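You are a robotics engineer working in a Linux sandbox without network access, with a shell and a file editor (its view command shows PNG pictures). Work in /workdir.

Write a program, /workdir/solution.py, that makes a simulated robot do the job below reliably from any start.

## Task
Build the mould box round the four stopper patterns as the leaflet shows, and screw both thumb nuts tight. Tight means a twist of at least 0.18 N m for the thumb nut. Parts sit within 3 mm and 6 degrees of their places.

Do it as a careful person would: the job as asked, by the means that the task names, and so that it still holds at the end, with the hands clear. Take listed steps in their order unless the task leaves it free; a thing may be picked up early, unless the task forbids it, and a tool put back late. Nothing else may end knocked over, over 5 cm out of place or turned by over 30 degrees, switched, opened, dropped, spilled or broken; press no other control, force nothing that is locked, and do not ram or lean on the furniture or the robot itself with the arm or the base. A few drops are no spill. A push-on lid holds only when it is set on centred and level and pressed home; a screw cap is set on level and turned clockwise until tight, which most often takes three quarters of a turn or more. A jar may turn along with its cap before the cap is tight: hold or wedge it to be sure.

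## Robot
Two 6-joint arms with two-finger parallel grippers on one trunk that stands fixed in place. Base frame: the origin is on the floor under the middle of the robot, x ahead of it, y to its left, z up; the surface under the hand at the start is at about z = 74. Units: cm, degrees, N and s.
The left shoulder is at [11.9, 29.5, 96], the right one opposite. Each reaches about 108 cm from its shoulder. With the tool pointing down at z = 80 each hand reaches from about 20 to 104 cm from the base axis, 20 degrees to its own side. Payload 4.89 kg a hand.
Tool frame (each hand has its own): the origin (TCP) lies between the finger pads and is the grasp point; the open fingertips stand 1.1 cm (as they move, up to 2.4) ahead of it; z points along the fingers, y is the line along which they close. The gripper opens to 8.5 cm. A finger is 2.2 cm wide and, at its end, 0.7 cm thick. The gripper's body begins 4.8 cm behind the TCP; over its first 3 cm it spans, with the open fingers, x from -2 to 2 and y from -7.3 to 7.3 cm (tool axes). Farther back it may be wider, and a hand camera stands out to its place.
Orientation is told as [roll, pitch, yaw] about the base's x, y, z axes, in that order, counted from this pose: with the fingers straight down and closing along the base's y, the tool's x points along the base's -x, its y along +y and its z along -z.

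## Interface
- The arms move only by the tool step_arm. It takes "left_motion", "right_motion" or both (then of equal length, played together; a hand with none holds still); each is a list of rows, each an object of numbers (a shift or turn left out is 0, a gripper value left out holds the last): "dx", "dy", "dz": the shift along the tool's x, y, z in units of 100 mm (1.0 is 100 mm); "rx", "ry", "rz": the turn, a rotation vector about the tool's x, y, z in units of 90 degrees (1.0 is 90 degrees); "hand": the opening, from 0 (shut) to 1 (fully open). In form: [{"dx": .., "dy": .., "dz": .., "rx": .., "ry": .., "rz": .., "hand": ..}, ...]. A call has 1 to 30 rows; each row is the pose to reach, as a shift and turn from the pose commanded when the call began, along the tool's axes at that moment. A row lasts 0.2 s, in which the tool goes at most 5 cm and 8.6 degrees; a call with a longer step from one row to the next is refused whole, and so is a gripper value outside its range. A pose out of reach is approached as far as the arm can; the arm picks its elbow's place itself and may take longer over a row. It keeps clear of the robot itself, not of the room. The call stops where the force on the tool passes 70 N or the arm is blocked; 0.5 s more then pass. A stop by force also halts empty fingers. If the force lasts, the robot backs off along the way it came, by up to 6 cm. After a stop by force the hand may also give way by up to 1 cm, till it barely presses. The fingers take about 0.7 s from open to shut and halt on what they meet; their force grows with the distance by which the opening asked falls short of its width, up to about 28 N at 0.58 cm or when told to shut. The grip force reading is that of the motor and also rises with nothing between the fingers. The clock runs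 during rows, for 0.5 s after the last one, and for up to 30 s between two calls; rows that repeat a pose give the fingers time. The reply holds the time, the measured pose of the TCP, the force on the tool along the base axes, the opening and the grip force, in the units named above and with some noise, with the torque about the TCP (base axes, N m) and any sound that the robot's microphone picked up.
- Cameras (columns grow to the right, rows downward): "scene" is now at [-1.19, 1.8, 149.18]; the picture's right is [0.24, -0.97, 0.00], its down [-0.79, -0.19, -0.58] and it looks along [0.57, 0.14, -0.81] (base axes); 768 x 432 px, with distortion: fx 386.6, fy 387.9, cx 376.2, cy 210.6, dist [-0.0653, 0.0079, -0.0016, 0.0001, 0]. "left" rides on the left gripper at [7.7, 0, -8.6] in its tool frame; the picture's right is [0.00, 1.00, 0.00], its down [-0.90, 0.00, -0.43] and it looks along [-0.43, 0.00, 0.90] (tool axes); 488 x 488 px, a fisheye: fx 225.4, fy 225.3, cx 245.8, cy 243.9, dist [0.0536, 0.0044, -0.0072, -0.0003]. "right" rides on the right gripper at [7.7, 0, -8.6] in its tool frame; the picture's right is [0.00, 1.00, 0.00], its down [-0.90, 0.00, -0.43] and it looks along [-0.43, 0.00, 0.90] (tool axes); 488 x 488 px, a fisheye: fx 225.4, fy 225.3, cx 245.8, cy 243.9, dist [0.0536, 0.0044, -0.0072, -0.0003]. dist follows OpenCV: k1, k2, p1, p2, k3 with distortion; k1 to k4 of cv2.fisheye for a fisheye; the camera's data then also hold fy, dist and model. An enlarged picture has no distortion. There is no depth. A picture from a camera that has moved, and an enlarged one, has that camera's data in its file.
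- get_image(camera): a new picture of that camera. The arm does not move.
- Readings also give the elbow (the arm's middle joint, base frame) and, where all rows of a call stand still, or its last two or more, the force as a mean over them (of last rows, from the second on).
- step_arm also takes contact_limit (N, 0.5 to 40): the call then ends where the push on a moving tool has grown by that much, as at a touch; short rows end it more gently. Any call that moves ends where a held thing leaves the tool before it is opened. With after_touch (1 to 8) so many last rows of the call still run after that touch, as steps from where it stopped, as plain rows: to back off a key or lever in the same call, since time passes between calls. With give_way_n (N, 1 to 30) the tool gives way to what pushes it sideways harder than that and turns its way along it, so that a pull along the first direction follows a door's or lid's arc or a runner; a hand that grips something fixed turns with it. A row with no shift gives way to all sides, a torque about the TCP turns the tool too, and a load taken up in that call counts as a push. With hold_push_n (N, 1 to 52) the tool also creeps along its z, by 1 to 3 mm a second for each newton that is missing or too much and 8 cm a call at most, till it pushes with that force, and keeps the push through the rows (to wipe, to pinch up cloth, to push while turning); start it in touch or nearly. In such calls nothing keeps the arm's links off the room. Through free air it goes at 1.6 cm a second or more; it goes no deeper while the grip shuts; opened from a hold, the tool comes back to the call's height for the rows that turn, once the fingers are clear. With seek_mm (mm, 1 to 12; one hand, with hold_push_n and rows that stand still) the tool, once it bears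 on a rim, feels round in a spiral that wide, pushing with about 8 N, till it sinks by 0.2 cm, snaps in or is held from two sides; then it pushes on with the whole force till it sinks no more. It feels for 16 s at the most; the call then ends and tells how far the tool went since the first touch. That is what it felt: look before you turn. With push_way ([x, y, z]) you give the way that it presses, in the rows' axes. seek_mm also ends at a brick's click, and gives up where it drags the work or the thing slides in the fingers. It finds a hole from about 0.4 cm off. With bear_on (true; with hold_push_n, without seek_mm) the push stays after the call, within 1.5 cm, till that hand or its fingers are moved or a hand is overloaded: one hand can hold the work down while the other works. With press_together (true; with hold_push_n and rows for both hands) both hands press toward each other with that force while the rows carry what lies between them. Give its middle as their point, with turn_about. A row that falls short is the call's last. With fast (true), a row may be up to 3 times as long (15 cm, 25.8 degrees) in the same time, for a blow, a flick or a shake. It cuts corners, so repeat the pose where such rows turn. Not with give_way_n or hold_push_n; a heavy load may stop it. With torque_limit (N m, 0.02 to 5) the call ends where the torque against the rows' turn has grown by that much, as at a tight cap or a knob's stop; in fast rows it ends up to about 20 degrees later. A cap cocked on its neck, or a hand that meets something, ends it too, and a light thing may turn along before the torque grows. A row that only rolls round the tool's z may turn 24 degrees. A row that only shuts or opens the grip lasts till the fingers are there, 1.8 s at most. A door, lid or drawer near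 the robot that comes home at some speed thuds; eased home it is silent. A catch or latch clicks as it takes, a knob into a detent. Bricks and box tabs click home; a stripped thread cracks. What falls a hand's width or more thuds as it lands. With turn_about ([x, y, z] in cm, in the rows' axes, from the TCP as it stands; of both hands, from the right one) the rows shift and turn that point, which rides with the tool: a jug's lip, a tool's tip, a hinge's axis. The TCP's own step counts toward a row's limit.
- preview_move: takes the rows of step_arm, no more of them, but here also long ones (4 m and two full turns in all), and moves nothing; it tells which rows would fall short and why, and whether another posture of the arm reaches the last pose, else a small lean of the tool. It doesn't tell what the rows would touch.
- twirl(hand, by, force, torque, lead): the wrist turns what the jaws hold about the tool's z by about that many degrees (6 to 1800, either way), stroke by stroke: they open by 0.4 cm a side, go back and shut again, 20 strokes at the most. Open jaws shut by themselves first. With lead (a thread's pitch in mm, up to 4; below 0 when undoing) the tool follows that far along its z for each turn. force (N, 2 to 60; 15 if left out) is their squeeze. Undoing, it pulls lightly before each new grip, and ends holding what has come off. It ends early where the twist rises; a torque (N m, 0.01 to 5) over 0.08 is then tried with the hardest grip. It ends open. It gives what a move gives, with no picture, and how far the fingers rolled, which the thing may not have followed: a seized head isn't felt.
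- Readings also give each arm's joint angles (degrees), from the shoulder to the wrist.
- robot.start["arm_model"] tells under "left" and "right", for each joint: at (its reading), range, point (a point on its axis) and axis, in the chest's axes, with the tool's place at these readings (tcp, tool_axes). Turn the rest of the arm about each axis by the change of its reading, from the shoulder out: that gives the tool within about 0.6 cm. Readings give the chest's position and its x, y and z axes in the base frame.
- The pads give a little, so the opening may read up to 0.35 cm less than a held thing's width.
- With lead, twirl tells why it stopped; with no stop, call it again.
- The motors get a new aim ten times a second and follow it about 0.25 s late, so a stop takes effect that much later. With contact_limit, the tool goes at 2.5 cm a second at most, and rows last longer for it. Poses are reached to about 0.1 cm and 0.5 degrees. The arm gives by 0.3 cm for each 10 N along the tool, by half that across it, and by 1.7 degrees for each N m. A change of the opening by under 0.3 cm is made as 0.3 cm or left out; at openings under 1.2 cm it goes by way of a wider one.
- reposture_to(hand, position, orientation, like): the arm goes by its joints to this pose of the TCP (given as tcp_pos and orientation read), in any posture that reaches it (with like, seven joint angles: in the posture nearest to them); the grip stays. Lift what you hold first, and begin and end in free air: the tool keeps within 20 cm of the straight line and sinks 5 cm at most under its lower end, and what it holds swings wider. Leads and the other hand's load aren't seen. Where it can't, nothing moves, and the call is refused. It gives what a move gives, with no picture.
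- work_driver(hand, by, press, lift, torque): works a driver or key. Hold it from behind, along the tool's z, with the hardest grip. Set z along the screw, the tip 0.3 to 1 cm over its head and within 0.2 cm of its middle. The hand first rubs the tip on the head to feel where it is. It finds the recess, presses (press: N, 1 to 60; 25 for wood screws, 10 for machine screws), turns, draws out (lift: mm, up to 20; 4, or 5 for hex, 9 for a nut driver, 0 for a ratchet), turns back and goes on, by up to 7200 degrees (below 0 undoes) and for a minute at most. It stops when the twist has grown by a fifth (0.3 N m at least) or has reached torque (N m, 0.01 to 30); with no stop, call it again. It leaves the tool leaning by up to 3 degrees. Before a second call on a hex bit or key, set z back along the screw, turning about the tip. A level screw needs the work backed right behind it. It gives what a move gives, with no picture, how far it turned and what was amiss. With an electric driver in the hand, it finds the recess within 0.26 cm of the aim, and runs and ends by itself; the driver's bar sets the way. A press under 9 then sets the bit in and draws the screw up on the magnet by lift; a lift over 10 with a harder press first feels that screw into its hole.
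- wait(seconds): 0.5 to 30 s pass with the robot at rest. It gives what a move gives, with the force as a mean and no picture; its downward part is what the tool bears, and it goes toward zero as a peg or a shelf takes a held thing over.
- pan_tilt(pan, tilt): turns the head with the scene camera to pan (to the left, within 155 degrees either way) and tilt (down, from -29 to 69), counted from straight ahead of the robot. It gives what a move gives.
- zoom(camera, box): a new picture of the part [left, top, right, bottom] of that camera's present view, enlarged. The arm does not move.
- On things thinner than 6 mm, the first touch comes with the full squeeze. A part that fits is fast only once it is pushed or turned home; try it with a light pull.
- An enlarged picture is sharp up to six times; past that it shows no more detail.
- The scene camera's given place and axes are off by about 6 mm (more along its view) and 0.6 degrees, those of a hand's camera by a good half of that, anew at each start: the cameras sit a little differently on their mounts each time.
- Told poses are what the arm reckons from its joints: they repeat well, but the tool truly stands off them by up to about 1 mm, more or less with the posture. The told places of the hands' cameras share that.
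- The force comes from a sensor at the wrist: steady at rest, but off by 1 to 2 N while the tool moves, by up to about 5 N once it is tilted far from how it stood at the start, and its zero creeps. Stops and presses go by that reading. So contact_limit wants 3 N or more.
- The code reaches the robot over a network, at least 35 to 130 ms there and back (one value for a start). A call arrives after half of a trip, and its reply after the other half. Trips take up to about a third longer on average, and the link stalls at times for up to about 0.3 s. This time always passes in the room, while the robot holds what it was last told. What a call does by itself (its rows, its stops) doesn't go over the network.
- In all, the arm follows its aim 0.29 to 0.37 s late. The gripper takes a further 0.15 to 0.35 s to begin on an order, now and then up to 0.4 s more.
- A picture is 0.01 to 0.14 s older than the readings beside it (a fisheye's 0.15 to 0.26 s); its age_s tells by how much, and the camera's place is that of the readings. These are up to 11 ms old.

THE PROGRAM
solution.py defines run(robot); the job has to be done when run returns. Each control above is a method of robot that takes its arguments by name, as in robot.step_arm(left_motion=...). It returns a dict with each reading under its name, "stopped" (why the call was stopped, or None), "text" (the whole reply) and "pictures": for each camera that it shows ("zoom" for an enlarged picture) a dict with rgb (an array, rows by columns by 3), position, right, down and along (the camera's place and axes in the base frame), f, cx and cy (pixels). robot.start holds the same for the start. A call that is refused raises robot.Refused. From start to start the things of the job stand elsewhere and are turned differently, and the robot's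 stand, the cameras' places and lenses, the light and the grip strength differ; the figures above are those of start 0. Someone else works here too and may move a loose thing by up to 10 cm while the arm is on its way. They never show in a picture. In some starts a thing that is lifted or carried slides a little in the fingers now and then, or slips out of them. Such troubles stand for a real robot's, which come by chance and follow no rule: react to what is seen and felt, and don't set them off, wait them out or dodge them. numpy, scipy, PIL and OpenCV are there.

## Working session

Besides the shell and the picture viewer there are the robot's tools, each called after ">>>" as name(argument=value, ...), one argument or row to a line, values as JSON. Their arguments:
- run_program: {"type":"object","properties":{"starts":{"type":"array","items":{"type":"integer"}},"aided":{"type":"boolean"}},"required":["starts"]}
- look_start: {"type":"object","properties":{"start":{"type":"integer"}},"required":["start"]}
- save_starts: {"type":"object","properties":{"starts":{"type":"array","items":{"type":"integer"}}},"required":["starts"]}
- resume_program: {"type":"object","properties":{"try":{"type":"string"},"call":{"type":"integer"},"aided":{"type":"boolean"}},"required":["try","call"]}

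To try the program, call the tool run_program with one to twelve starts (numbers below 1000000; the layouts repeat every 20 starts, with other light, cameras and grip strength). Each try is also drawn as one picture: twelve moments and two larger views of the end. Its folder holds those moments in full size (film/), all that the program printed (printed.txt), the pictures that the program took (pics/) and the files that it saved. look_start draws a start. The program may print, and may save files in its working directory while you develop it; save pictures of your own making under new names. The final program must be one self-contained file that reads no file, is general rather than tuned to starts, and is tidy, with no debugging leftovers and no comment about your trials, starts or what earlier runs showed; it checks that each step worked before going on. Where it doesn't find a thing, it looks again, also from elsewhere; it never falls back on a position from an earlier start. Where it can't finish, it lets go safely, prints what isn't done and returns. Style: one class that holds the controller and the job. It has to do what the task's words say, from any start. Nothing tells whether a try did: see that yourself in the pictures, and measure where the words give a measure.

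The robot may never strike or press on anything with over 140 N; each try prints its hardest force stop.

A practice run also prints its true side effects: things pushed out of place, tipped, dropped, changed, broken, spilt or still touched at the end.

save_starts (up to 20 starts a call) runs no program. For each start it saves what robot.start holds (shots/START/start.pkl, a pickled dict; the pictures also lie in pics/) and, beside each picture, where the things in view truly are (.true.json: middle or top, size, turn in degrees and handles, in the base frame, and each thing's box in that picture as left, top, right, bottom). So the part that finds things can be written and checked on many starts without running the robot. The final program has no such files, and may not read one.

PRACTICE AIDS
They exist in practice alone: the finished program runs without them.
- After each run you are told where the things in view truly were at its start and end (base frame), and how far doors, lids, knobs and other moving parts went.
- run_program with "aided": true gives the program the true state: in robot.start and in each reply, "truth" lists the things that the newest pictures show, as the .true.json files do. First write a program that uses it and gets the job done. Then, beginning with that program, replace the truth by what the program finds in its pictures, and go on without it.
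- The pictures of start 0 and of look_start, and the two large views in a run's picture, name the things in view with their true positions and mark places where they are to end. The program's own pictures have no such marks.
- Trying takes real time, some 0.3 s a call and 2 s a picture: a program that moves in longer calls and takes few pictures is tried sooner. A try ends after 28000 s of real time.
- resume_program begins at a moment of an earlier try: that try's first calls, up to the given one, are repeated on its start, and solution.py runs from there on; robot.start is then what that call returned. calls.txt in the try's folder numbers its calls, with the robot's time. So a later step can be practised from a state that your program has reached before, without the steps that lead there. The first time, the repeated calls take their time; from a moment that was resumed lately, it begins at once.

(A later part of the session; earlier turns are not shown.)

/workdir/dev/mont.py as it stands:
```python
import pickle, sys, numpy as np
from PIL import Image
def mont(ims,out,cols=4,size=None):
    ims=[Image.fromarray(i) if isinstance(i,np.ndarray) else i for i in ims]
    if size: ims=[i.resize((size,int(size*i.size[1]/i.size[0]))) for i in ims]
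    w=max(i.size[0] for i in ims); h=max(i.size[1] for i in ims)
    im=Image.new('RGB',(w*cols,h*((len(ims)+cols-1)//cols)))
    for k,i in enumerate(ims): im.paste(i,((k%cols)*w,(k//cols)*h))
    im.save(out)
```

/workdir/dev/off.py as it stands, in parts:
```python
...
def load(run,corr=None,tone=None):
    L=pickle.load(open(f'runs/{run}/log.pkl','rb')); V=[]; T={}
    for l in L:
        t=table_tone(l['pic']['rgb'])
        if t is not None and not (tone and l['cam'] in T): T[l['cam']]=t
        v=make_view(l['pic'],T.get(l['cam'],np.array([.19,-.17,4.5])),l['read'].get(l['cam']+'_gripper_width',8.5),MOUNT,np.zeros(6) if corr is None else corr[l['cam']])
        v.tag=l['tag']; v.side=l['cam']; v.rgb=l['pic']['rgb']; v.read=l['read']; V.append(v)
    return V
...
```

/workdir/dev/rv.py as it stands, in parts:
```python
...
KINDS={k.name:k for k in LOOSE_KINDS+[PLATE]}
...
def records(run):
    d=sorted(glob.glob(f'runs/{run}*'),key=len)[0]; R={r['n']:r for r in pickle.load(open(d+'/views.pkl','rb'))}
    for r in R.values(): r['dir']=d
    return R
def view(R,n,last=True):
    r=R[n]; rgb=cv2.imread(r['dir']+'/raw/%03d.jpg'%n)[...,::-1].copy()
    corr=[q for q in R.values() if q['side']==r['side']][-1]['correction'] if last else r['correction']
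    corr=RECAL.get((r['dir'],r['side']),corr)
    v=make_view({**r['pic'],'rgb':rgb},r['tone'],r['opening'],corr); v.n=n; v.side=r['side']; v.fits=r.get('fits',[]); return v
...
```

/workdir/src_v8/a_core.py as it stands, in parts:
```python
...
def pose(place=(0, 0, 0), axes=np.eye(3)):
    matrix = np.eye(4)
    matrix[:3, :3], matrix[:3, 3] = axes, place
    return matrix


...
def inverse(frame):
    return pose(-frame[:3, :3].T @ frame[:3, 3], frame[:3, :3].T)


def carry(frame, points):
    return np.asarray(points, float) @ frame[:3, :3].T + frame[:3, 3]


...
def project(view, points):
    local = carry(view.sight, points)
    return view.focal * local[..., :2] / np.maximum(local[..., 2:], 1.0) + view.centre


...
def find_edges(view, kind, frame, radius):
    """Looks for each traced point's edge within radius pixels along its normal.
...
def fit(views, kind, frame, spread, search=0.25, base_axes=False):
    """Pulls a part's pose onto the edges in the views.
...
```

View /workdir/view/a.png

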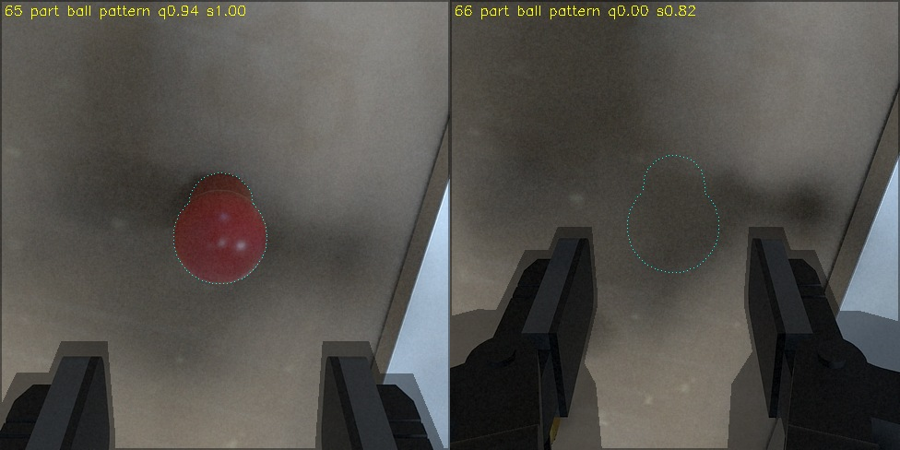

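```bash
cd /workdir && cat > dev/t58.py <<'E'
"""edge peaks against grain: true fits and decoys"""
from rv import *
rows=[]
def peaks(v,k,T):
    pts,nor,edg,w=find_edges(v,k,T,2.5)
    if len(pts)<10: return None
    near=np.abs(((edg-project(v,carry(T,pts)))*nor).sum(1))<1+v.focal/1500
    return np.where(near,w,0)
for d in sys.argv[1:]:
    R=records(d)
    for n,r in R.items():
        F=[f for f in r.get('fits',[]) if f['tag'] in('seated','part','held') and not KINDS[f['kind']].flat][:1]
        if not F: continue
        v=view(R,n,False); f=F[0]; k=KINDS[f['kind']]; v.free=np.unpackbits(f['free'])[:v.free.size].reshape(v.free.shape).astype(np.float32)
        root=np.sqrt((v.rgb+6.0)/v.light); grain=np.median(np.linalg.norm(root[2:]-root[:-2],axis=2))
        t=peaks(v,k,f['after'])
        T,s=fit([v],k,pose(inverse(v.sight)[:3,1]*(1,1,0)*-3.2)@f['after'],(.06,.06,.4,2,2,0))
        rows.append(dict(run=d,n=n,side=r['side'],tag=f['tag'],kind=k.name,grain=grain,true=t,decoy=peaks(v,k,T),dsup=s))
pickle.dump(rows,open('/tmp/t58_%s.pkl'%sys.argv[1],'wb'))
E
(python dev/t58.py 029_start3016 028_start5017 029_start5093 028_start5085 &  python dev/t58.py 028_start5006 029_start6008 028_start5075 029_start5037; wait); python - <<'E'
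import pickle,glob,numpy as np,collections
rows=sum([pickle.load(open(f,'rb')) for f in glob.glob('/tmp/t58_*.pkl')],[])
np.set_printoptions(precision=3,suppress=True,linewidth=200)
g=collections.defaultdict(list)
for r in rows: g[r['run'],r['side']].append(r)
for k,v in g.items():
    dw=[np.median(r['decoy'][r['decoy']>0]) for r in v if r['decoy'] is not None and (r['decoy']>0).any()]
    print(k,len(v),'grain',np.percentile([r['grain'] for r in v],[10,50,90]),'decoy sup',np.percentile([r['dsup'] for r in v],[50,90,100]),'decoy w',np.median(dw))
for th in (0,.15,.3,.5):
    print('weight >',th)
    for kind in sorted({r['kind'] for r in rows}):
        t=[np.mean(r['true']>th) for r in rows if r['kind']==kind and r['true'] is not None and np.mean(r['true']>0)>.65]
        d=[np.mean(r['decoy']>th) for r in rows if r['kind']==kind and r['decoy'] is not None]
        print('  %-16s'%kind,'true',np.percentile(t,[0,2,10,50]),'decoy',np.percentile(d,[50,90,98,100]))
E
```

```text
('029_start3016', 'right') 69 grain [0.027 0.034 0.04 ] decoy sup [0.629 0.728 0.786] decoy w 0.3683331574521538
('029_start3016', 'left') 32 grain [0.023 0.029 0.033] decoy sup [0.533 0.615 0.686] decoy w 0.2842992285290379
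('028_start5017', 'left') 97 grain [0.014 0.017 0.022] decoy sup [0.34  0.465 0.686] decoy w 0.24809004820256647
('028_start5017', 'right') 4 grain [0.026 0.028 0.029] decoy sup [0.531 0.636 0.665] decoy w 0.37082055816605497
('029_start5093', 'left') 41 grain [0.01  0.012 0.015] decoy sup [0.227 0.352 0.454] decoy w 0.3099665328922808
('029_start5093', 'right') 65 grain [0.009 0.013 0.016] decoy sup [0.21  0.405 0.752] decoy w 0.3313793971354456
('028_start5085', 'right') 89 grain [0.012 0.017 0.019] decoy sup [0.271 0.469 0.683] decoy w 0.22937094001209105
('028_start5085', 'left') 26 grain [0.012 0.017 0.019] decoy sup [0.267 0.394 0.465] decoy w 0.18259998031000768
('028_start5006', 'left') 71 grain [0.024 0.03  0.037] decoy sup [0.565 0.664 0.724] decoy w 0.3127661335674493
('028_start5006', 'right') 24 grain [0.02  0.023 0.026] decoy sup [0.384 0.585 0.648] decoy w 0.20540719020895415
('029_start6008', 'right') 78 grain [0.014 0.018 0.021] decoy sup [0.309 0.497 0.735] decoy w 0.2854652426193225
('029_start6008', 'left') 25 grain [0.011 0.015 0.017] decoy sup [0.22  0.271 0.479] decoy w 0.17940207229015903
('028_start5075', 'right') 36 grain [0.027 0.034 0.039] decoy sup [0.59  0.72  0.775] decoy w 0.3527648029372289
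('028_start5075', 'left') 59 grain [0.021 0.025 0.028] decoy sup [0.488 0.6   0.657] decoy w 0.24382083828311088
('029_start5037', 'left') 100 grain [0.011 0.016 0.019] decoy sup [0.258 0.419 0.698] decoy w 0.27254703897134935
('029_start5037', 'right') 4 grain [0.012 0.013 0.016] decoy sup [0.272 0.351 0.371] decoy w 0.3190849631639656
weight > 0
  ball pattern     true [0.708 0.72  0.892 0.957] decoy [0.404 0.658 0.738 0.744]
  corner post      true [0.77  0.85  0.901 0.942] decoy [0.345 0.596 0.672 0.703]
  drum pattern     true [0.766 0.79  0.883 0.964] decoy [0.312 0.618 0.666 0.722]
  faceted pattern  true [0.759 0.827 0.86  0.92 ] decoy [0.394 0.562 0.678 0.68 ]
  funnel           true [0.893 0.915 0.959 0.991] decoy [0.493 0.673 0.692 0.757]
  locating dome    true [0.688 0.728 0.81  0.922] decoy [0.316 0.629 0.757 0.795]
  pointed pattern  true [0.69  0.742 0.795 0.906] decoy [0.389 0.672 0.721 0.739]
  thumb nut        true [0.678 0.731 0.867 0.929] decoy [0.418 0.649 0.716 0.828]
weight > 0.15
  ball pattern     true [0.573 0.72  0.89  0.956] decoy [0.264 0.484 0.621 0.629]
  corner post      true [0.77  0.85  0.899 0.94 ] decoy [0.206 0.421 0.515 0.614]
  drum pattern     true [0.758 0.776 0.878 0.963] decoy [0.198 0.463 0.532 0.635]
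  faceted pattern  true [0.759 0.813 0.855 0.919] decoy [0.274 0.423 0.585 0.589]
  funnel           true [0.89  0.906 0.959 0.991] decoy [0.366 0.576 0.625 0.696]
  locating dome    true [0.688 0.728 0.81  0.922] decoy [0.163 0.532 0.653 0.731]
  pointed pattern  true [0.69  0.742 0.795 0.906] decoy [0.27  0.593 0.706 0.739]
  thumb nut        true [0.652 0.721 0.867 0.929] decoy [0.3   0.539 0.629 0.819]
weight > 0.3
  ball pattern     true [0.483 0.72  0.881 0.954] decoy [0.198 0.361 0.508 0.512]
  corner post      true [0.763 0.85  0.897 0.939] decoy [0.131 0.304 0.379 0.479]
  drum pattern     true [0.734 0.768 0.875 0.959] decoy [0.131 0.312 0.396 0.413]
  faceted pattern  true [0.759 0.793 0.842 0.906] decoy [0.201 0.327 0.444 0.462]
  funnel           true [0.88  0.892 0.959 0.991] decoy [0.274 0.465 0.538 0.592]
  locating dome    true [0.688 0.728 0.81  0.921] decoy [0.104 0.432 0.569 0.667]
  pointed pattern  true [0.69  0.742 0.795 0.904] decoy [0.195 0.567 0.687 0.712]
  thumb nut        true [0.617 0.718 0.867 0.929] decoy [0.224 0.435 0.515 0.802]
weight > 0.5
  ball pattern     true [0.303 0.72  0.865 0.953] decoy [0.137 0.274 0.364 0.415]
  corner post      true [0.763 0.832 0.89  0.938] decoy [0.088 0.193 0.262 0.304]
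  drum pattern     true [0.703 0.727 0.863 0.958] decoy [0.091 0.187 0.225 0.246]
  faceted pattern  true [0.707 0.756 0.837 0.9  ] decoy [0.149 0.241 0.311 0.317]
  funnel           true [0.87  0.879 0.959 0.991] decoy [0.189 0.335 0.374 0.437]
  locating dome    true [0.688 0.707 0.802 0.919] decoy [0.049 0.312 0.47  0.564]
  pointed pattern  true [0.69  0.734 0.795 0.9  ] decoy [0.13  0.468 0.676 0.685]
  thumb nut        true [0.6   0.718 0.863 0.928] decoy [0.162 0.299 0.393 0.793]
```

```bash
cd /workdir && ls && grep -n "weight > 0" src/*.py && diff -r src src_v8 && echo same && wc -l solution.py
```

```text
build.sh
dev
final_v6.py
final_v7.py
final_v8.py
pics
runs
shots
solution.py
src
src_v1
src_v2
src_v3
src_v4
src_v5
src_v6
src_v7
src_v8
start0
view
src/a_core.py:803:                agreed.append((np.abs(miss) < 1.0 + view.focal / 1500) * (weight if kind.flat else weight > 0))
src/a_core.py:879:            found.append(((edges - project(trial, carry(plate, points))) * normals).sum(1)[weight > 0.3])
src/a_core.py:1244:    return (near & (weight > 0)).sum() / max(len(points), 8 * kind.size + 4)
same
2115 solution.py
```

```bash
cd /workdir && cat src/a_core.py | sed -n 1,520p
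```

```text
"""Builds the mould box of the leaflet with two arms and their hand cameras.

Lengths are in cm and angles in degrees. A pose is a 4 x 4 matrix. A part's own
frame has its origin in the middle of its foot and z upward, as it is built in.
"""
import re
from collections import Counter
from functools import lru_cache
from itertools import combinations, product, takewhile
from types import SimpleNamespace

import cv2
import numpy as np
from scipy import ndimage
from scipy.optimize import least_squares
from scipy.spatial import ConvexHull
from scipy.spatial.transform import Rotation

# ---------------------------------------------------------------------- geometry

UP = np.array([0.0, 0.0, 1.0])
TOOL_DOWN = np.diag([-1.0, 1.0, -1.0])


def turn(vector):
    return Rotation.from_rotvec(np.asarray(vector, float), degrees=True).as_matrix()


def turn_vector(matrix):
    return Rotation.from_matrix(matrix[:3, :3]).as_rotvec(degrees=True)


def pose(place=(0, 0, 0), axes=np.eye(3)):
    matrix = np.eye(4)
    matrix[:3, :3], matrix[:3, 3] = axes, place
    return matrix


def upright(x, y, z, yaw=0.0):
    return pose((x, y, z), turn((0, 0, yaw)))


def nudge(step):
    """The pose of a shift (first three numbers) and a rotation vector (last three)."""
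    return pose(step[:3], turn(step[3:]))


def step_of(frame):
    return np.r_[frame[:3, 3], turn_vector(frame)]


def rigid(frame):
    """The pose without the rounding errors that its axes have gathered."""
    return nudge(step_of(frame))


def raised(frame, height):
    return pose(height * UP) @ frame


def inverse(frame):
    return pose(-frame[:3, :3].T @ frame[:3, 3], frame[:3, :3].T)


def carry(frame, points):
    return np.asarray(points, float) @ frame[:3, :3].T + frame[:3, 3]


def yaw_of(frame):
    return np.degrees(np.arctan2(frame[1, 0], frame[0, 0]))


def tilt_of(frame):
    return np.degrees(np.arccos(np.clip(frame[2, 2], -1, 1)))


def wrap(angle, period=360.0):
    return (angle + period / 2) % period - period / 2


def gap(first, second):
    """The distance of two poses, seen from above."""
    return float(np.hypot(*(first[:2, 3] - second[:2, 3])))


def circle(radius, z, x=0.0, y=0.0, count=40):
    angle = np.linspace(0, 2 * np.pi, count, endpoint=False)
    return np.c_[x + radius * np.cos(angle), y + radius * np.sin(angle), np.full(count, z)]


def rectangle(half_x, half_y, z, x=0.0, y=0.0):
    return np.array([(x + i * half_x, y + j * half_y, z)
                     for i, j in ((1, 1), (-1, 1), (-1, -1), (1, -1))], float)


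def lathe(profile, x=0.0, y=0.0, count=40):
    """The corners of a convex body of revolution, from its (radius, z) profile."""
    return np.vstack([circle(radius, z, x, y, count) for radius, z in profile])


def block(half_x, half_y, low, high, x=0.0, y=0.0, bevel=0.0):
    levels = [(0, low), (0, high)] if not bevel else [
        (bevel, low), (0, low + bevel), (0, high - bevel), (bevel, high)]
    return np.vstack([rectangle(half_x - cut, half_y - cut, z, x, y) for cut, z in levels])


# ---------------------------------------------------------------------- the kit

TABLE = 74.0
DECK = 1.8                          # the top of the base plate, over its foot
QUARTERS = ((1, 1), (-1, 1), (-1, -1), (1, -1))
RING_X = (-5.1, -1.7, 1.7, 5.1)
DOME_PINS = [(3.4 * i, 2.72 * j) for i, j in QUARTERS]
POCKET_X, POCKET_Y, POCKET_DEPTH = 8.5, 4.2, 1.0
POCKETS = [(POCKET_X * i, POCKET_Y * j) for i, j in QUARTERS]
STUD_X, STUD_TOP = 11.2, 9.7
WALL_HEIGHT, BAR_HEIGHT = 6.0, 1.0
SHANK = lathe([(1.06, 0), (1.06, 1.9)])


def shape(name, colour, solids, marks=(), bores=(), fold=0, foot=0.0, pinch=(0, 0, 0), rests=(0, 87), tilts=None):
    """A kind of part: convex solids, closed lines on its top and bottom faces, and bores as (radius, x).

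    After fold degrees it looks the same again (0 if round), and it is laid out foot cm over
    the table. pinch tells how wide it is where it is gripped, how high up that is, and how
    far the fingertips reach past there. rests are the tilts at which it may be laid on the table,
    and tilts (about its x and y) those at which it is looked for after a fall."""
    corners = np.vstack(solids)
    half, height = np.abs(corners[:, :2]).max(0), corners[:, 2].max()
    bores = [[circle(radius, z, x) for z in (0, height)] for radius, x in bores]
    return SimpleNamespace(name=name, colour=colour, solids=solids, corners=corners, bores=bores, fold=fold,
                           marks=list(marks) + sum(bores, []), foot=foot, half=half, height=height, rests=rests,
                           tilts=tilts or [(tilt, 0) for tilt in range(0, 91 if fold >= 90 else 181, 30)],
                           width=pinch[0], waist=pinch[1], bite=pinch[2], size=max(half[0], height / 2),
                           flat=fold == 180, ends_alike=fold >= 90)


def wall(name, half, pinch):
    return shape(name, "white", [block(half, 0.205, 0, WALL_HEIGHT)], fold=180, foot=0.5, pinch=pinch, rests=(0, 90),
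                 marks=[rectangle(half, 0.205, z) for z in (0, WALL_HEIGHT)], tilts=[(0, 0), (45, 0), (90, 0)])


def octagon(profile):
    return lathe(profile, count=8) @ turn((0, 0, 22.5))


PLATE = shape("base plate", "white", [block(12.785, 6.78, DECK - 0.01, DECK)], fold=180, marks=(
    [circle(1.33, DECK, x) for x in RING_X] + [rectangle(1.15, 1.15, DECK, x, y) for x, y in POCKETS]))
STUDS = shape("studs", "white", [lathe([(0.3, DECK), (0.3, STUD_TOP)], i * STUD_X, count=12) for i in (-1, 1)])
PINS = shape("pins", "white", [lathe([(0.3, DECK), (0.3, DECK + 1.05)], x, count=12) for x in RING_X]
             + [lathe([(0.26, DECK), (0.26, DECK + 0.7)], x, y, count=12) for x, y in DOME_PINS])
PATTERNS = {
    "red": shape("ball pattern", "red", pinch=(2.72, 3.05, 1.1), solids=[SHANK, lathe(
        [(1.38 * np.sin(a), 3.05 + 1.38 * np.cos(a)) for a in np.linspace(0.05, 2.6, 16)])]),
    "yellow": shape("faceted pattern", "yellow", pinch=(2.6, 3.05, 1.1), fold=45, marks=[octagon([(0.71, 4.45)])],
                    solids=[SHANK, octagon([(1.0, 1.9), (1.43, 2.53), (1.43, 3.59), (0.71, 4.45)])],
                    rests=(0, 87, 180)),
    "green": shape("pointed pattern", "green", pinch=(2.62, 2.7, 1.1), solids=[SHANK, lathe(
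        [(1.0, 1.9), (1.23, 2.15), (1.32, 2.6), (1.2, 3.2), (0.95, 3.8), (0.18, 5.03)])]),
    "blue": shape("drum pattern", "blue", pinch=(2.68, 2.8, 1.1), rests=(0, 87, 180), solids=[SHANK, lathe(
        [(1.06, 1.85), (1.35, 2.0), (1.35, 3.52), (1.16, 3.91)])]),
}
DOME = shape("locating dome", "yellow", pinch=(1.38, 0.75, 0.45), rests=(0, 90, 180),
             tilts=[(0, 0), (90, 0), (180, 0)], marks=[circle(0.375, 0)],
             solids=[lathe([(0.68, 0)] + [(0.68 * np.cos(a), 1.19 + 0.58 * np.sin(a))
                                          for a in np.linspace(0, 1.5, 7)])])
POST = shape("corner post", "black", pinch=(2.0, 5.7, 1.2), fold=90, rests=(0, 90), solids=[
    block(0.5, 0.5, 0, 7.0)] + [block(0.375, 0.375, 0, 7.0, 0.625 * i, 0.625 * j, bevel=0.15) for i, j in QUARTERS])
LONG_WALL = wall("long wall", 7.91, pinch=(0.4, 4.9, 1.1))
SHORT_WALL = wall("short wall", 3.61, pinch=(0.4, 5.3, 0.7))
WALLS = (LONG_WALL, SHORT_WALL)
BAR = shape("clamp bar", "blue", [block(12.79, 1.405, 0, BAR_HEIGHT)], pinch=(2.8, 0.5, 0.8), fold=180, foot=1.2,
            bores=((0.7, 0), (0.48, -STUD_X), (0.48, STUD_X)), rests=(0, 90),
            tilts=[(0, 0), (90, 0), (0, 10), (0, 22), (60, 15)])
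NUT = shape("thumb nut", "yellow", pinch=(2.72, 0.9, 0.55), rests=(0, 90, 180),
            marks=[circle(0.44, 1.39), circle(0.75, 0)],
            solids=[lathe([(0.75, 0), (0.75, 0.39)]), lathe([(1.41, 0.39), (1.41, 1.32), (1.34, 1.39)])])
FUNNEL = shape("funnel", "orange", pinch=(4.38, 3.75, 1.0), rests=(0, 62, 88, 180), marks=[circle(2.07, 4.24)],
               solids=[lathe([(0.51, 0), (0.51, 1.3)]), lathe([(0.7, 1.3), (2.2, 3.23), (2.2, 4.24)])])
STAND = shape("bar stand", "wood", [block(7.5, 0.6, -1.2, -0.4)] + [block(0.6, 2.6, -1.2, 0, x) for x in (-7.5, 7.5)])
RACK = shape("rack", "wood", [block(10.0, 6.4, -0.5, 1.4)])
SLOTS = [(LONG_WALL, 0, 4.4), (LONG_WALL, 0, 0), (SHORT_WALL, -4.8, -4.4), (SHORT_WALL, 4.8, -4.4)]
RACKED = shape("racked walls", "white", [kind.corners + (x, y, 0) for kind, x, y in SLOTS], fold=180, foot=0.5)
LOOSE_KINDS = [BAR, FUNNEL, *PATTERNS.values(), NUT, POST, DOME]


def placed(kind, frame):
    return [carry(frame, solid) for solid in kind.solids]


def solids_of(things):
    return [solid for kind, frame in things for solid in placed(kind, frame)]


def middle_of(kind, frame):
    return carry(frame, (0, 0, kind.height / 2))


def heights(kind, frame):
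    return carry(frame, kind.corners)[:, 2]


def turned(kind, vector):
    """A turn about the part's middle, in its own frame."""
    return pose((0, 0, kind.height / 2), turn(vector)) @ pose((0, 0, -kind.height / 2))


def on_table(kind, frame):
    return raised(frame, TABLE - heights(kind, frame).min())


def levelled(kind, frame):
    """The pose, turned about the part's middle till its axis is plumb or the nearest of its flat sides is level."""
    axis, middle = np.abs(frame[2, :3]).argmax() if kind.ends_alike else 2, middle_of(kind, frame)
    swing, _ = Rotation.align_vectors(UP, np.copysign(1, frame[2, axis]) * frame[:3, axis])
    return pose(middle, swing.as_matrix()) @ pose(-middle) @ frame


def spins(kind):
    """The turns of a part's frame that leave its shape as it is."""
    flips = [pose(), turned(kind, (180, 0, 0))][:1 + kind.ends_alike]
    return [flip @ upright(0, 0, 0, angle) for flip, angle in product(flips, range(0, 360, kind.fold or 15))]


def is_home(kind, place, frame):
    """Whether a part's pose is within the allowed distance and tilt of its place. A nut need not be run down yet."""
    off = (middle_of(kind, place) - middle_of(kind, frame)) * (1, 1, 0.55 if kind is NUT else 1)
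    return np.linalg.norm(off) < 0.28 and tilt_of(inverse(place) @ frame) < 5


def leaflet(colours):
    """The seats on the plate for each of the leaflet's steps, given the colours of the plate's rings.

    A seat's pose is that of the gripped part, with the fingers closing along its y. It may
    be turned by the turns. The part is caught depth cm over it, the hand keeps aside of
    the part's axis by that much along the plate's y, and it may lean if it is roomy."""
    def seat(kind, x, y, z, depth, yaw=0.0, turns=(0, 180), aside=0.0, roomy=False):
        return SimpleNamespace(kind=kind, pose=upright(x, y, z, yaw), depth=depth, turns=turns,
                               aside=aside, roomy=roomy, filled=False)

    rim = DECK + WALL_HEIGHT
    top = rim + BAR_HEIGHT
    return [[seat(PATTERNS[colour], x, 0, DECK, 1.05, 22.5 * (colour == "yellow"))
             for colour, x in zip(colours, RING_X)],
            [seat(DOME, x, y, DECK, 0.7, 90, aside=0.4 * np.sign(y)) for x, y in DOME_PINS],
            [seat(POST, x, y, DECK - POCKET_DEPTH, POCKET_DEPTH, turns=range(0, 360, 90)) for x, y in POCKETS],
            [seat(LONG_WALL, 0, i * POCKET_Y, DECK, WALL_HEIGHT, roomy=True) for i in (-1, 1)]
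            + [seat(SHORT_WALL, i * POCKET_X, 0, DECK, WALL_HEIGHT, 90, roomy=True) for i in (-1, 1)],
            [seat(BAR, 0, 0, rim, STUD_TOP - rim, roomy=True)],
            [seat(NUT, i * STUD_X, 0, top, STUD_TOP - top, turns=range(0, 360, 30)) for i in (-1, 1)],
            [seat(FUNNEL, 0, 0, top - 1.3, 1.3, turns=range(0, 360, 30), roomy=True)]]


# ---------------------------------------------------------------------- the arms

SIDES = {"left": 1, "right": -1}
WIDE_OPEN = 8.5
GAPE = 1.4          # how much wider than a part the fingers open
MOUNT = pose((7.68, 0, -8.555), turn((0, -25.54, 0)) @ turn((0, 0, 90)))     # a hand's camera, as told


def other_side(side):
    return "left" if side == "right" else "right"


def tip_reach(opening):
    """How far the fingertips stand ahead of the TCP."""
    return float(np.interp(opening, (0.5, 1.45, 2.65, 4.43, 6.05, 8.53), (2.44, 2.42, 2.38, 2.19, 1.87, 1.07)))


def finger_solids(opening):
    """Pads, their backs and the linkages, in the tool frame."""
    tip, inner, solids = tip_reach(opening), opening / 2, []
    for side in (-1, 1):
        linkage = [(1.5, inner, tip - 3.8), (1.5, inner + 1.4, tip - 3.7), (1.3, inner + 3.3, tip - 4.3),
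                   (1.9, inner / 2, -3.6), (1.3, 7.0, -7.0), (1.5, 6.8, -8.2), (2.0, 0.5, -8.2)]
        solids += [block(1.1, 0.35, tip - 3.8, tip, y=side * (inner + 0.35)),
                   block(0.8, 0.35, tip - 4.2, tip - 0.6, y=side * (inner + 1.05)),
                   np.array([(i * x, side * y, z) for x, y, z in linkage for i in (-1, 1)])]
    return solids


PALM = block(1.5, 2.0, -8.0, -4.6)
HAND_BODY = [PALM, lathe([(3.8, -22.0), (3.8, -10.0)], count=12),
             block(1.3, 1.8, -12.0, -8.2, x=-4.3), block(1.8, 1.4, -12.0, -8.2, x=8.1)]


def edge_points(solid, spacing=1.0):
    """Points along the edges of a convex solid."""
    edges = {tuple(sorted(pair)) for face in ConvexHull(solid).simplices for pair in combinations(face, 2)}
    points = np.vstack([np.linspace(solid[i], solid[j], int(np.linalg.norm(solid[i] - solid[j]) / spacing) + 2)
                        for i, j in edges])
    return points[np.unique(np.round(points / (0.6 * spacing)), axis=0, return_index=True)[1]]


@lru_cache(maxsize=None)
def hand_points(opening):
    return np.vstack([edge_points(solid, 0.9) for solid in finger_solids(opening)]
                     + [edge_points(solid, 2.5) for solid in HAND_BODY])


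def box_points(low, high, spacing):
    """Points all over the faces of a box."""
    grid = np.array(list(product(*(np.linspace(a, b, int(np.ceil((b - a) / spacing)) + 1) for a, b in zip(low, high)))))
    return grid[(np.isclose(grid, low) | np.isclose(grid, high)).any(1)]


@lru_cache(maxsize=None)
def pad_points(opening):
    """Points all over the pads and their backs, in the tool frame."""
    solids = finger_solids(opening)
    return np.vstack([box_points(solid.min(0), solid.max(0), 0.55) for solid in solids[:2] + solids[3:5]])


def hand_pose(place, yaw, lean=0.0):
    """The tool pointing down, with its fingertips swung ahead about their closing line by lean."""
    return pose(place, turn((0, 0, yaw)) @ turn((0, -lean, 0)) @ TOOL_DOWN)


def posture(side, tool):
    """How the arm stands with the tool at a pose: what is left of its reach and of its wrist's
    roll, the tool's yaw counted on from the arm's heading, and the wrist's joints."""
    shoulder = np.array([6.0, 42.0 * SIDES[side], 96.0])
    wrist = tool[:3, 3] - 24.2 * tool[:3, 2]
    out = wrist - shoulder
    heading = np.arctan2(out[1], out[0]) + SIDES[side] * np.arcsin(13.4 / max(np.hypot(*out[:2]), 13.4))
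    across = np.array([-np.sin(heading), np.cos(heading), 0.0])
    link = np.cross(tool[:3, 2], across)
    link /= np.linalg.norm(link)
    forearm = wrist - 10 * link + 13.4 * SIDES[side] * across
    span = np.linalg.norm(forearm - shoulder)
    roll = np.degrees(np.arccos(np.clip(-link @ tool[:3, 0], -1, 1)))
    twist = wrap(np.degrees(np.arctan2(-tool[0, 1], tool[1, 1]) - heading))
    return SimpleNamespace(reach=min(81.7 - span, span - 21), roll=175 - max(roll, abs(twist)),
                           yaw=np.degrees(heading) + twist, joints=np.array([wrist, wrist - 10 * link, forearm]))


def reachable(side, tool):
    arm = posture(side, tool)
    return arm.reach > 1.0 and arm.roll > 8


def strain(side, tool):
    """A cost that rises as the arm nears its limits or reaches across to the other side."""
    arm = posture(side, tool)
    return (2 * ramp(arm.reach, 8, 1) + ramp(arm.roll, 60, 8) + 0.2 * ramp(arm.roll, 175, 60)
            + 3 * ramp(tool[1, 3] * SIDES[side], 0, -45))


def crowding(room):
    """A cost that rises as the room round the hand shrinks."""
    return float(np.interp(room, (-3, 0, 0.4, 1.0, 2.0), (60, 25, 8, 1.5, 0)))


def pinching(room):
    """The like for the room round the pads, where that is known exactly."""
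    return float(np.interp(room, (-1, -0.1, 0, 0.1, 0.25, 0.6), (80, 30, 14, 7, 2, 0)))


def pulled_in(side, tool):
    """The pose, shifted toward the shoulder as far as the arm's reach calls for."""
    inward = np.array([6.0, 42.0 * SIDES[side], tool[2, 3]]) - tool[:3, 3]
    for _ in range(4):
        short = 0.9 - posture(side, tool).reach
        if short < 0.01 or np.linalg.norm(inward) < 50:
            break
        tool = pose(short * inward / np.linalg.norm(inward)) @ tool
    return tool


def between(side, start, goal, stride=4.0):
    """Poses from start to goal, a row apart, that keep the wrist's roll within its range."""
    yaws = [posture(side, tool).yaw for tool in (start, goal)]
    swings = [turn_vector(turn((0, 0, -yaw)) @ tool[:3, :3] @ TOOL_DOWN) for yaw, tool in zip(yaws, (start, goal))]
    shift, swing = goal[:3, 3] - start[:3, 3], swings[1] - swings[0]
    count = int(max(np.linalg.norm(shift) / stride, np.hypot(yaws[1] - yaws[0], np.linalg.norm(swing)) / 7.8)) + 1
    return [pose(start[:3, 3] + share * shift, turn((0, 0, yaws[0] + share * (yaws[1] - yaws[0])))
                 @ turn(swings[0] + share * swing) @ TOOL_DOWN) for share in np.arange(1, count + 1) / count]


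def route(side, start, goal, z, back):
    """Poses that go up to the level z, across (back cm nearer to the robot) and down to the goal."""
    high = [raised(tool, max(z - tool[2, 3], 0)) for tool in (start, goal)]
    near = [pose((-np.clip(tool[0, 3] - 60, 0, back), 0, 0)) @ tool for tool in high]
    corners = [start, high[0], near[0], near[1], high[1], goal]
    return [pulled_in(side, tool) for first, second in zip(corners, corners[1:])
            if second is goal or not np.allclose(first, second) for tool in between(side, first, second)]


# ---------------------------------------------------------------------- grips


def pinch_pose(kind, slant, pitch=0.0, aside=0.0):
    """The tool's pose in the frame of a part that it grips.

    Both are tipped about the closing line: the part by pitch, and the tool by slant. A slanting
    hand grips near the pads' lower corner, and a part on its side is gripped well off its foot."""
    corner = 0.7 * np.clip(slant / 30, -1, 1)
    waist = max(kind.waist, 1.1) if 45 < abs(pitch) < 135 else kind.waist
    pad = np.array([corner + aside, 0, tip_reach(kind.width) - kind.bite])
    return hand_pose((0, 0, waist), 0, pitch + slant) @ pose(-pad)


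def edge_pinch(kind):
    """The tool's pose in the frame of a flat part that it grips by its long edges, near one end."""
    place = (min(kind.half[0] - 0.7, 5.0), tip_reach(kind.height) - kind.half[1] + 0.05, kind.height / 2)
    return pose(place, turn((90, 0, 0)))


def fingertips(opening):
    return rectangle(1.1, opening / 2 + 0.7, tip_reach(opening))


def grasp_of(width, cost=0.0, **others):
    """A way to take hold of a part, which is as wide as that between the fingers.

    spin turns the part's frame so that the fingers close along its y, or along its z if they take it
    edgewise. The part is tipped by pitch and the tool by slant. steps counts how often the part has to be
    laid down before it can be brought upright. A rough grasp only serves to get the part into the open,
    with the tool set off by shift along its y. With a way, the part is not lifted but dragged that far."""
    return SimpleNamespace(**{"width": width, "cost": cost, "opening": width + GAPE, "spin": pose(), "edgewise": False,
                              "pitch": 0, "slant": 0, "steps": 0, "rough": False, "shift": 0, "way": None, **others})


def grasps(kind, frame):
    """The ways to grip a part squarely where it rests, the handiest first."""
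    found = []
    for spin in spins(kind):
        up = (frame @ spin)[2, :3]
        if kind.flat and up[1] > 0.993:
            found.append(grasp_of(kind.height, 12, spin=spin, edgewise=True, steps=1))
        if abs(up[1]) < (0.75 if kind.flat else 0.14):
            pitch = np.degrees(np.arctan2(-up[0], up[2]))
            for slant in range(-45, 46, 15):
                steps = int((abs(wrap(pitch + slant)) + 38) // 90)
                found.append(grasp_of(kind.width, 12 * steps + abs(slant) / 10 + 10 * up[1] ** 2,
                                      spin=spin, slant=slant, pitch=pitch, steps=steps))
    return sorted(found, key=lambda grasp: grasp.cost)


def pinch_lines(kind):
    """The lines through a part along which flat pads hold it, as middle, direction and length (own frame)."""
    centre, sizes = np.array([0, 0, kind.height / 2]), np.r_[2 * kind.half, kind.height]
    if not kind.ends_alike:
        lines = [(kind.waist * UP, spin[:3, 1], kind.width) for spin in spins(kind)]
        return lines + [(centre, way * UP, kind.height) for way in (-1, 1) if kind is not FUNNEL]
    lines = []
    for axis in np.flatnonzero(sizes < WIDE_OPEN - 1):
        spans = (sizes / 2 - 0.4) * (np.arange(3) != axis) * (sizes > 2.9)
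        for offset in product(*(np.linspace(-span, span, 2 * min(int(np.ceil(span / 1.4)), 6) + 1) for span in spans)):
            lines += [(centre + offset, way * np.eye(3)[axis], sizes[axis]) for way in (-1, 1)]
    return lines


def lays(kind, grip):
    """How a held part may be turned to rest on the table, with the tool pointing down more or less."""
    def askew(rest):
        tool = rest @ inverse(grip)
        return tool[2, 2] + 0.3 * abs(tool[2, 1])

    rests = [min((turned(kind, (tilt, 0, 0)) @ spin for spin in spins(kind)), key=askew) for tilt in kind.rests]
    return [rest for rest in rests if askew(rest) < -0.54]


def rough_grasps(kind, frame):
    """All sorts of ways to get the pads on a part that lies awkwardly, each with its pinch, the surest first."""
    found = []
    for (point, line, width), slant in product(pinch_lines(kind), range(-45, 46, 15)):
        closing, point = frame[:3, :3] @ line, carry(frame, point)
        if abs(closing[2]) > 0.75:
            continue
        ahead = turn(slant * closing) @ (closing[2] * closing - UP) / np.sqrt(1 - closing[2] ** 2)
        axes = np.c_[np.cross(closing, ahead), closing, ahead]
        if not lays(kind, inverse(pose(point, axes)) @ frame):
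            continue
        lopsided = np.linalg.norm(point - middle_of(kind, frame)) / 4
        for aside, (bite, risk) in product((0, -0.7, 0.7), ((1.0, 0), (0.5, 1), (0.15, 4), (0, 9))):
            tool = pose(point, axes) @ pose((aside, 0, bite - tip_reach(width)))
            if carry(tool, fingertips(width))[:, 2].min() > TABLE - 0.02:
                cost = abs(slant) / 15 + 6 * closing[2] ** 2 + lopsided + 2 * abs(aside) + risk
                found += [(grasp_of(width, cost + tight, opening=width + gape, shift=shift, rough=True),
                           inverse(frame) @ tool)
                          for gape, shift, tight in ((1.2, 0, 0), (0.55, 0, 2), (0.75, 0.22, 3), (0.75, -0.22, 3))]
    return sorted(found, key=lambda option: option[0].cost)


def pressing_poses(kind, frame):
    """The tool's two poses with the fingertips on the upper face of a wall, where it will not tip it."""
    normal = frame[:3, 1] * np.sign(frame[2, 1])
    slope = np.hypot(*normal[:2])
    down = turn((0, 0, yaw_of(frame) + 90))[:, 0] if slope < 0.06 else normal * (1, 1, 0) / slope
    out = (slope > 0.06) * (0.3 * ((carry(frame, kind.corners) - middle_of(kind, frame)) @ down).max() + 1.1)
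    tips = middle_of(kind, frame) + out * down + UP * (0.205 - max(out - 1.1, 0) * slope) / normal[2]
    return [hand_pose(tips + tip_reach(2) * UP, np.degrees(np.arctan2(down[1], down[0])) + yaw) for yaw in (0, 180)]


def squared(kind, frame):
    """The pose that a part takes between the pads: turned about its waist till its y is level, if it nearly is."""
    if abs(frame[2, 1]) > 0.14:
        return frame
    waist = carry(frame, (0, 0, kind.waist))
    swing = turn(np.degrees(frame[2, 1]) * np.cross(UP, frame[:3, 1]))
    return pose(waist, swing) @ pose(-waist) @ frame


def is_aloft(kind, frame):
    """Whether a part rests on the plate or on something else as high."""
    return heights(kind, frame).min() > TABLE + 1.5


def gripping_pose(kind, frame, grasp, pinch):
    """The part's pose as it is gripped and the tool's, with the fingertips kept off what the part lies on."""
    if grasp.rough:
        return frame, frame @ pinch @ pose((0, grasp.shift, 0))
    frame = (levelled if grasp.edgewise else squared)(kind, frame @ grasp.spin)
    ground = heights(kind, frame).min() if is_aloft(kind, frame) else TABLE
    sunk = ground + (0.05 if grasp.edgewise else 0.15) - carry(frame @ pinch, fingertips(grasp.width))[:, 2].min()
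    return frame, raised(frame @ pinch, max(sunk, 0))
```

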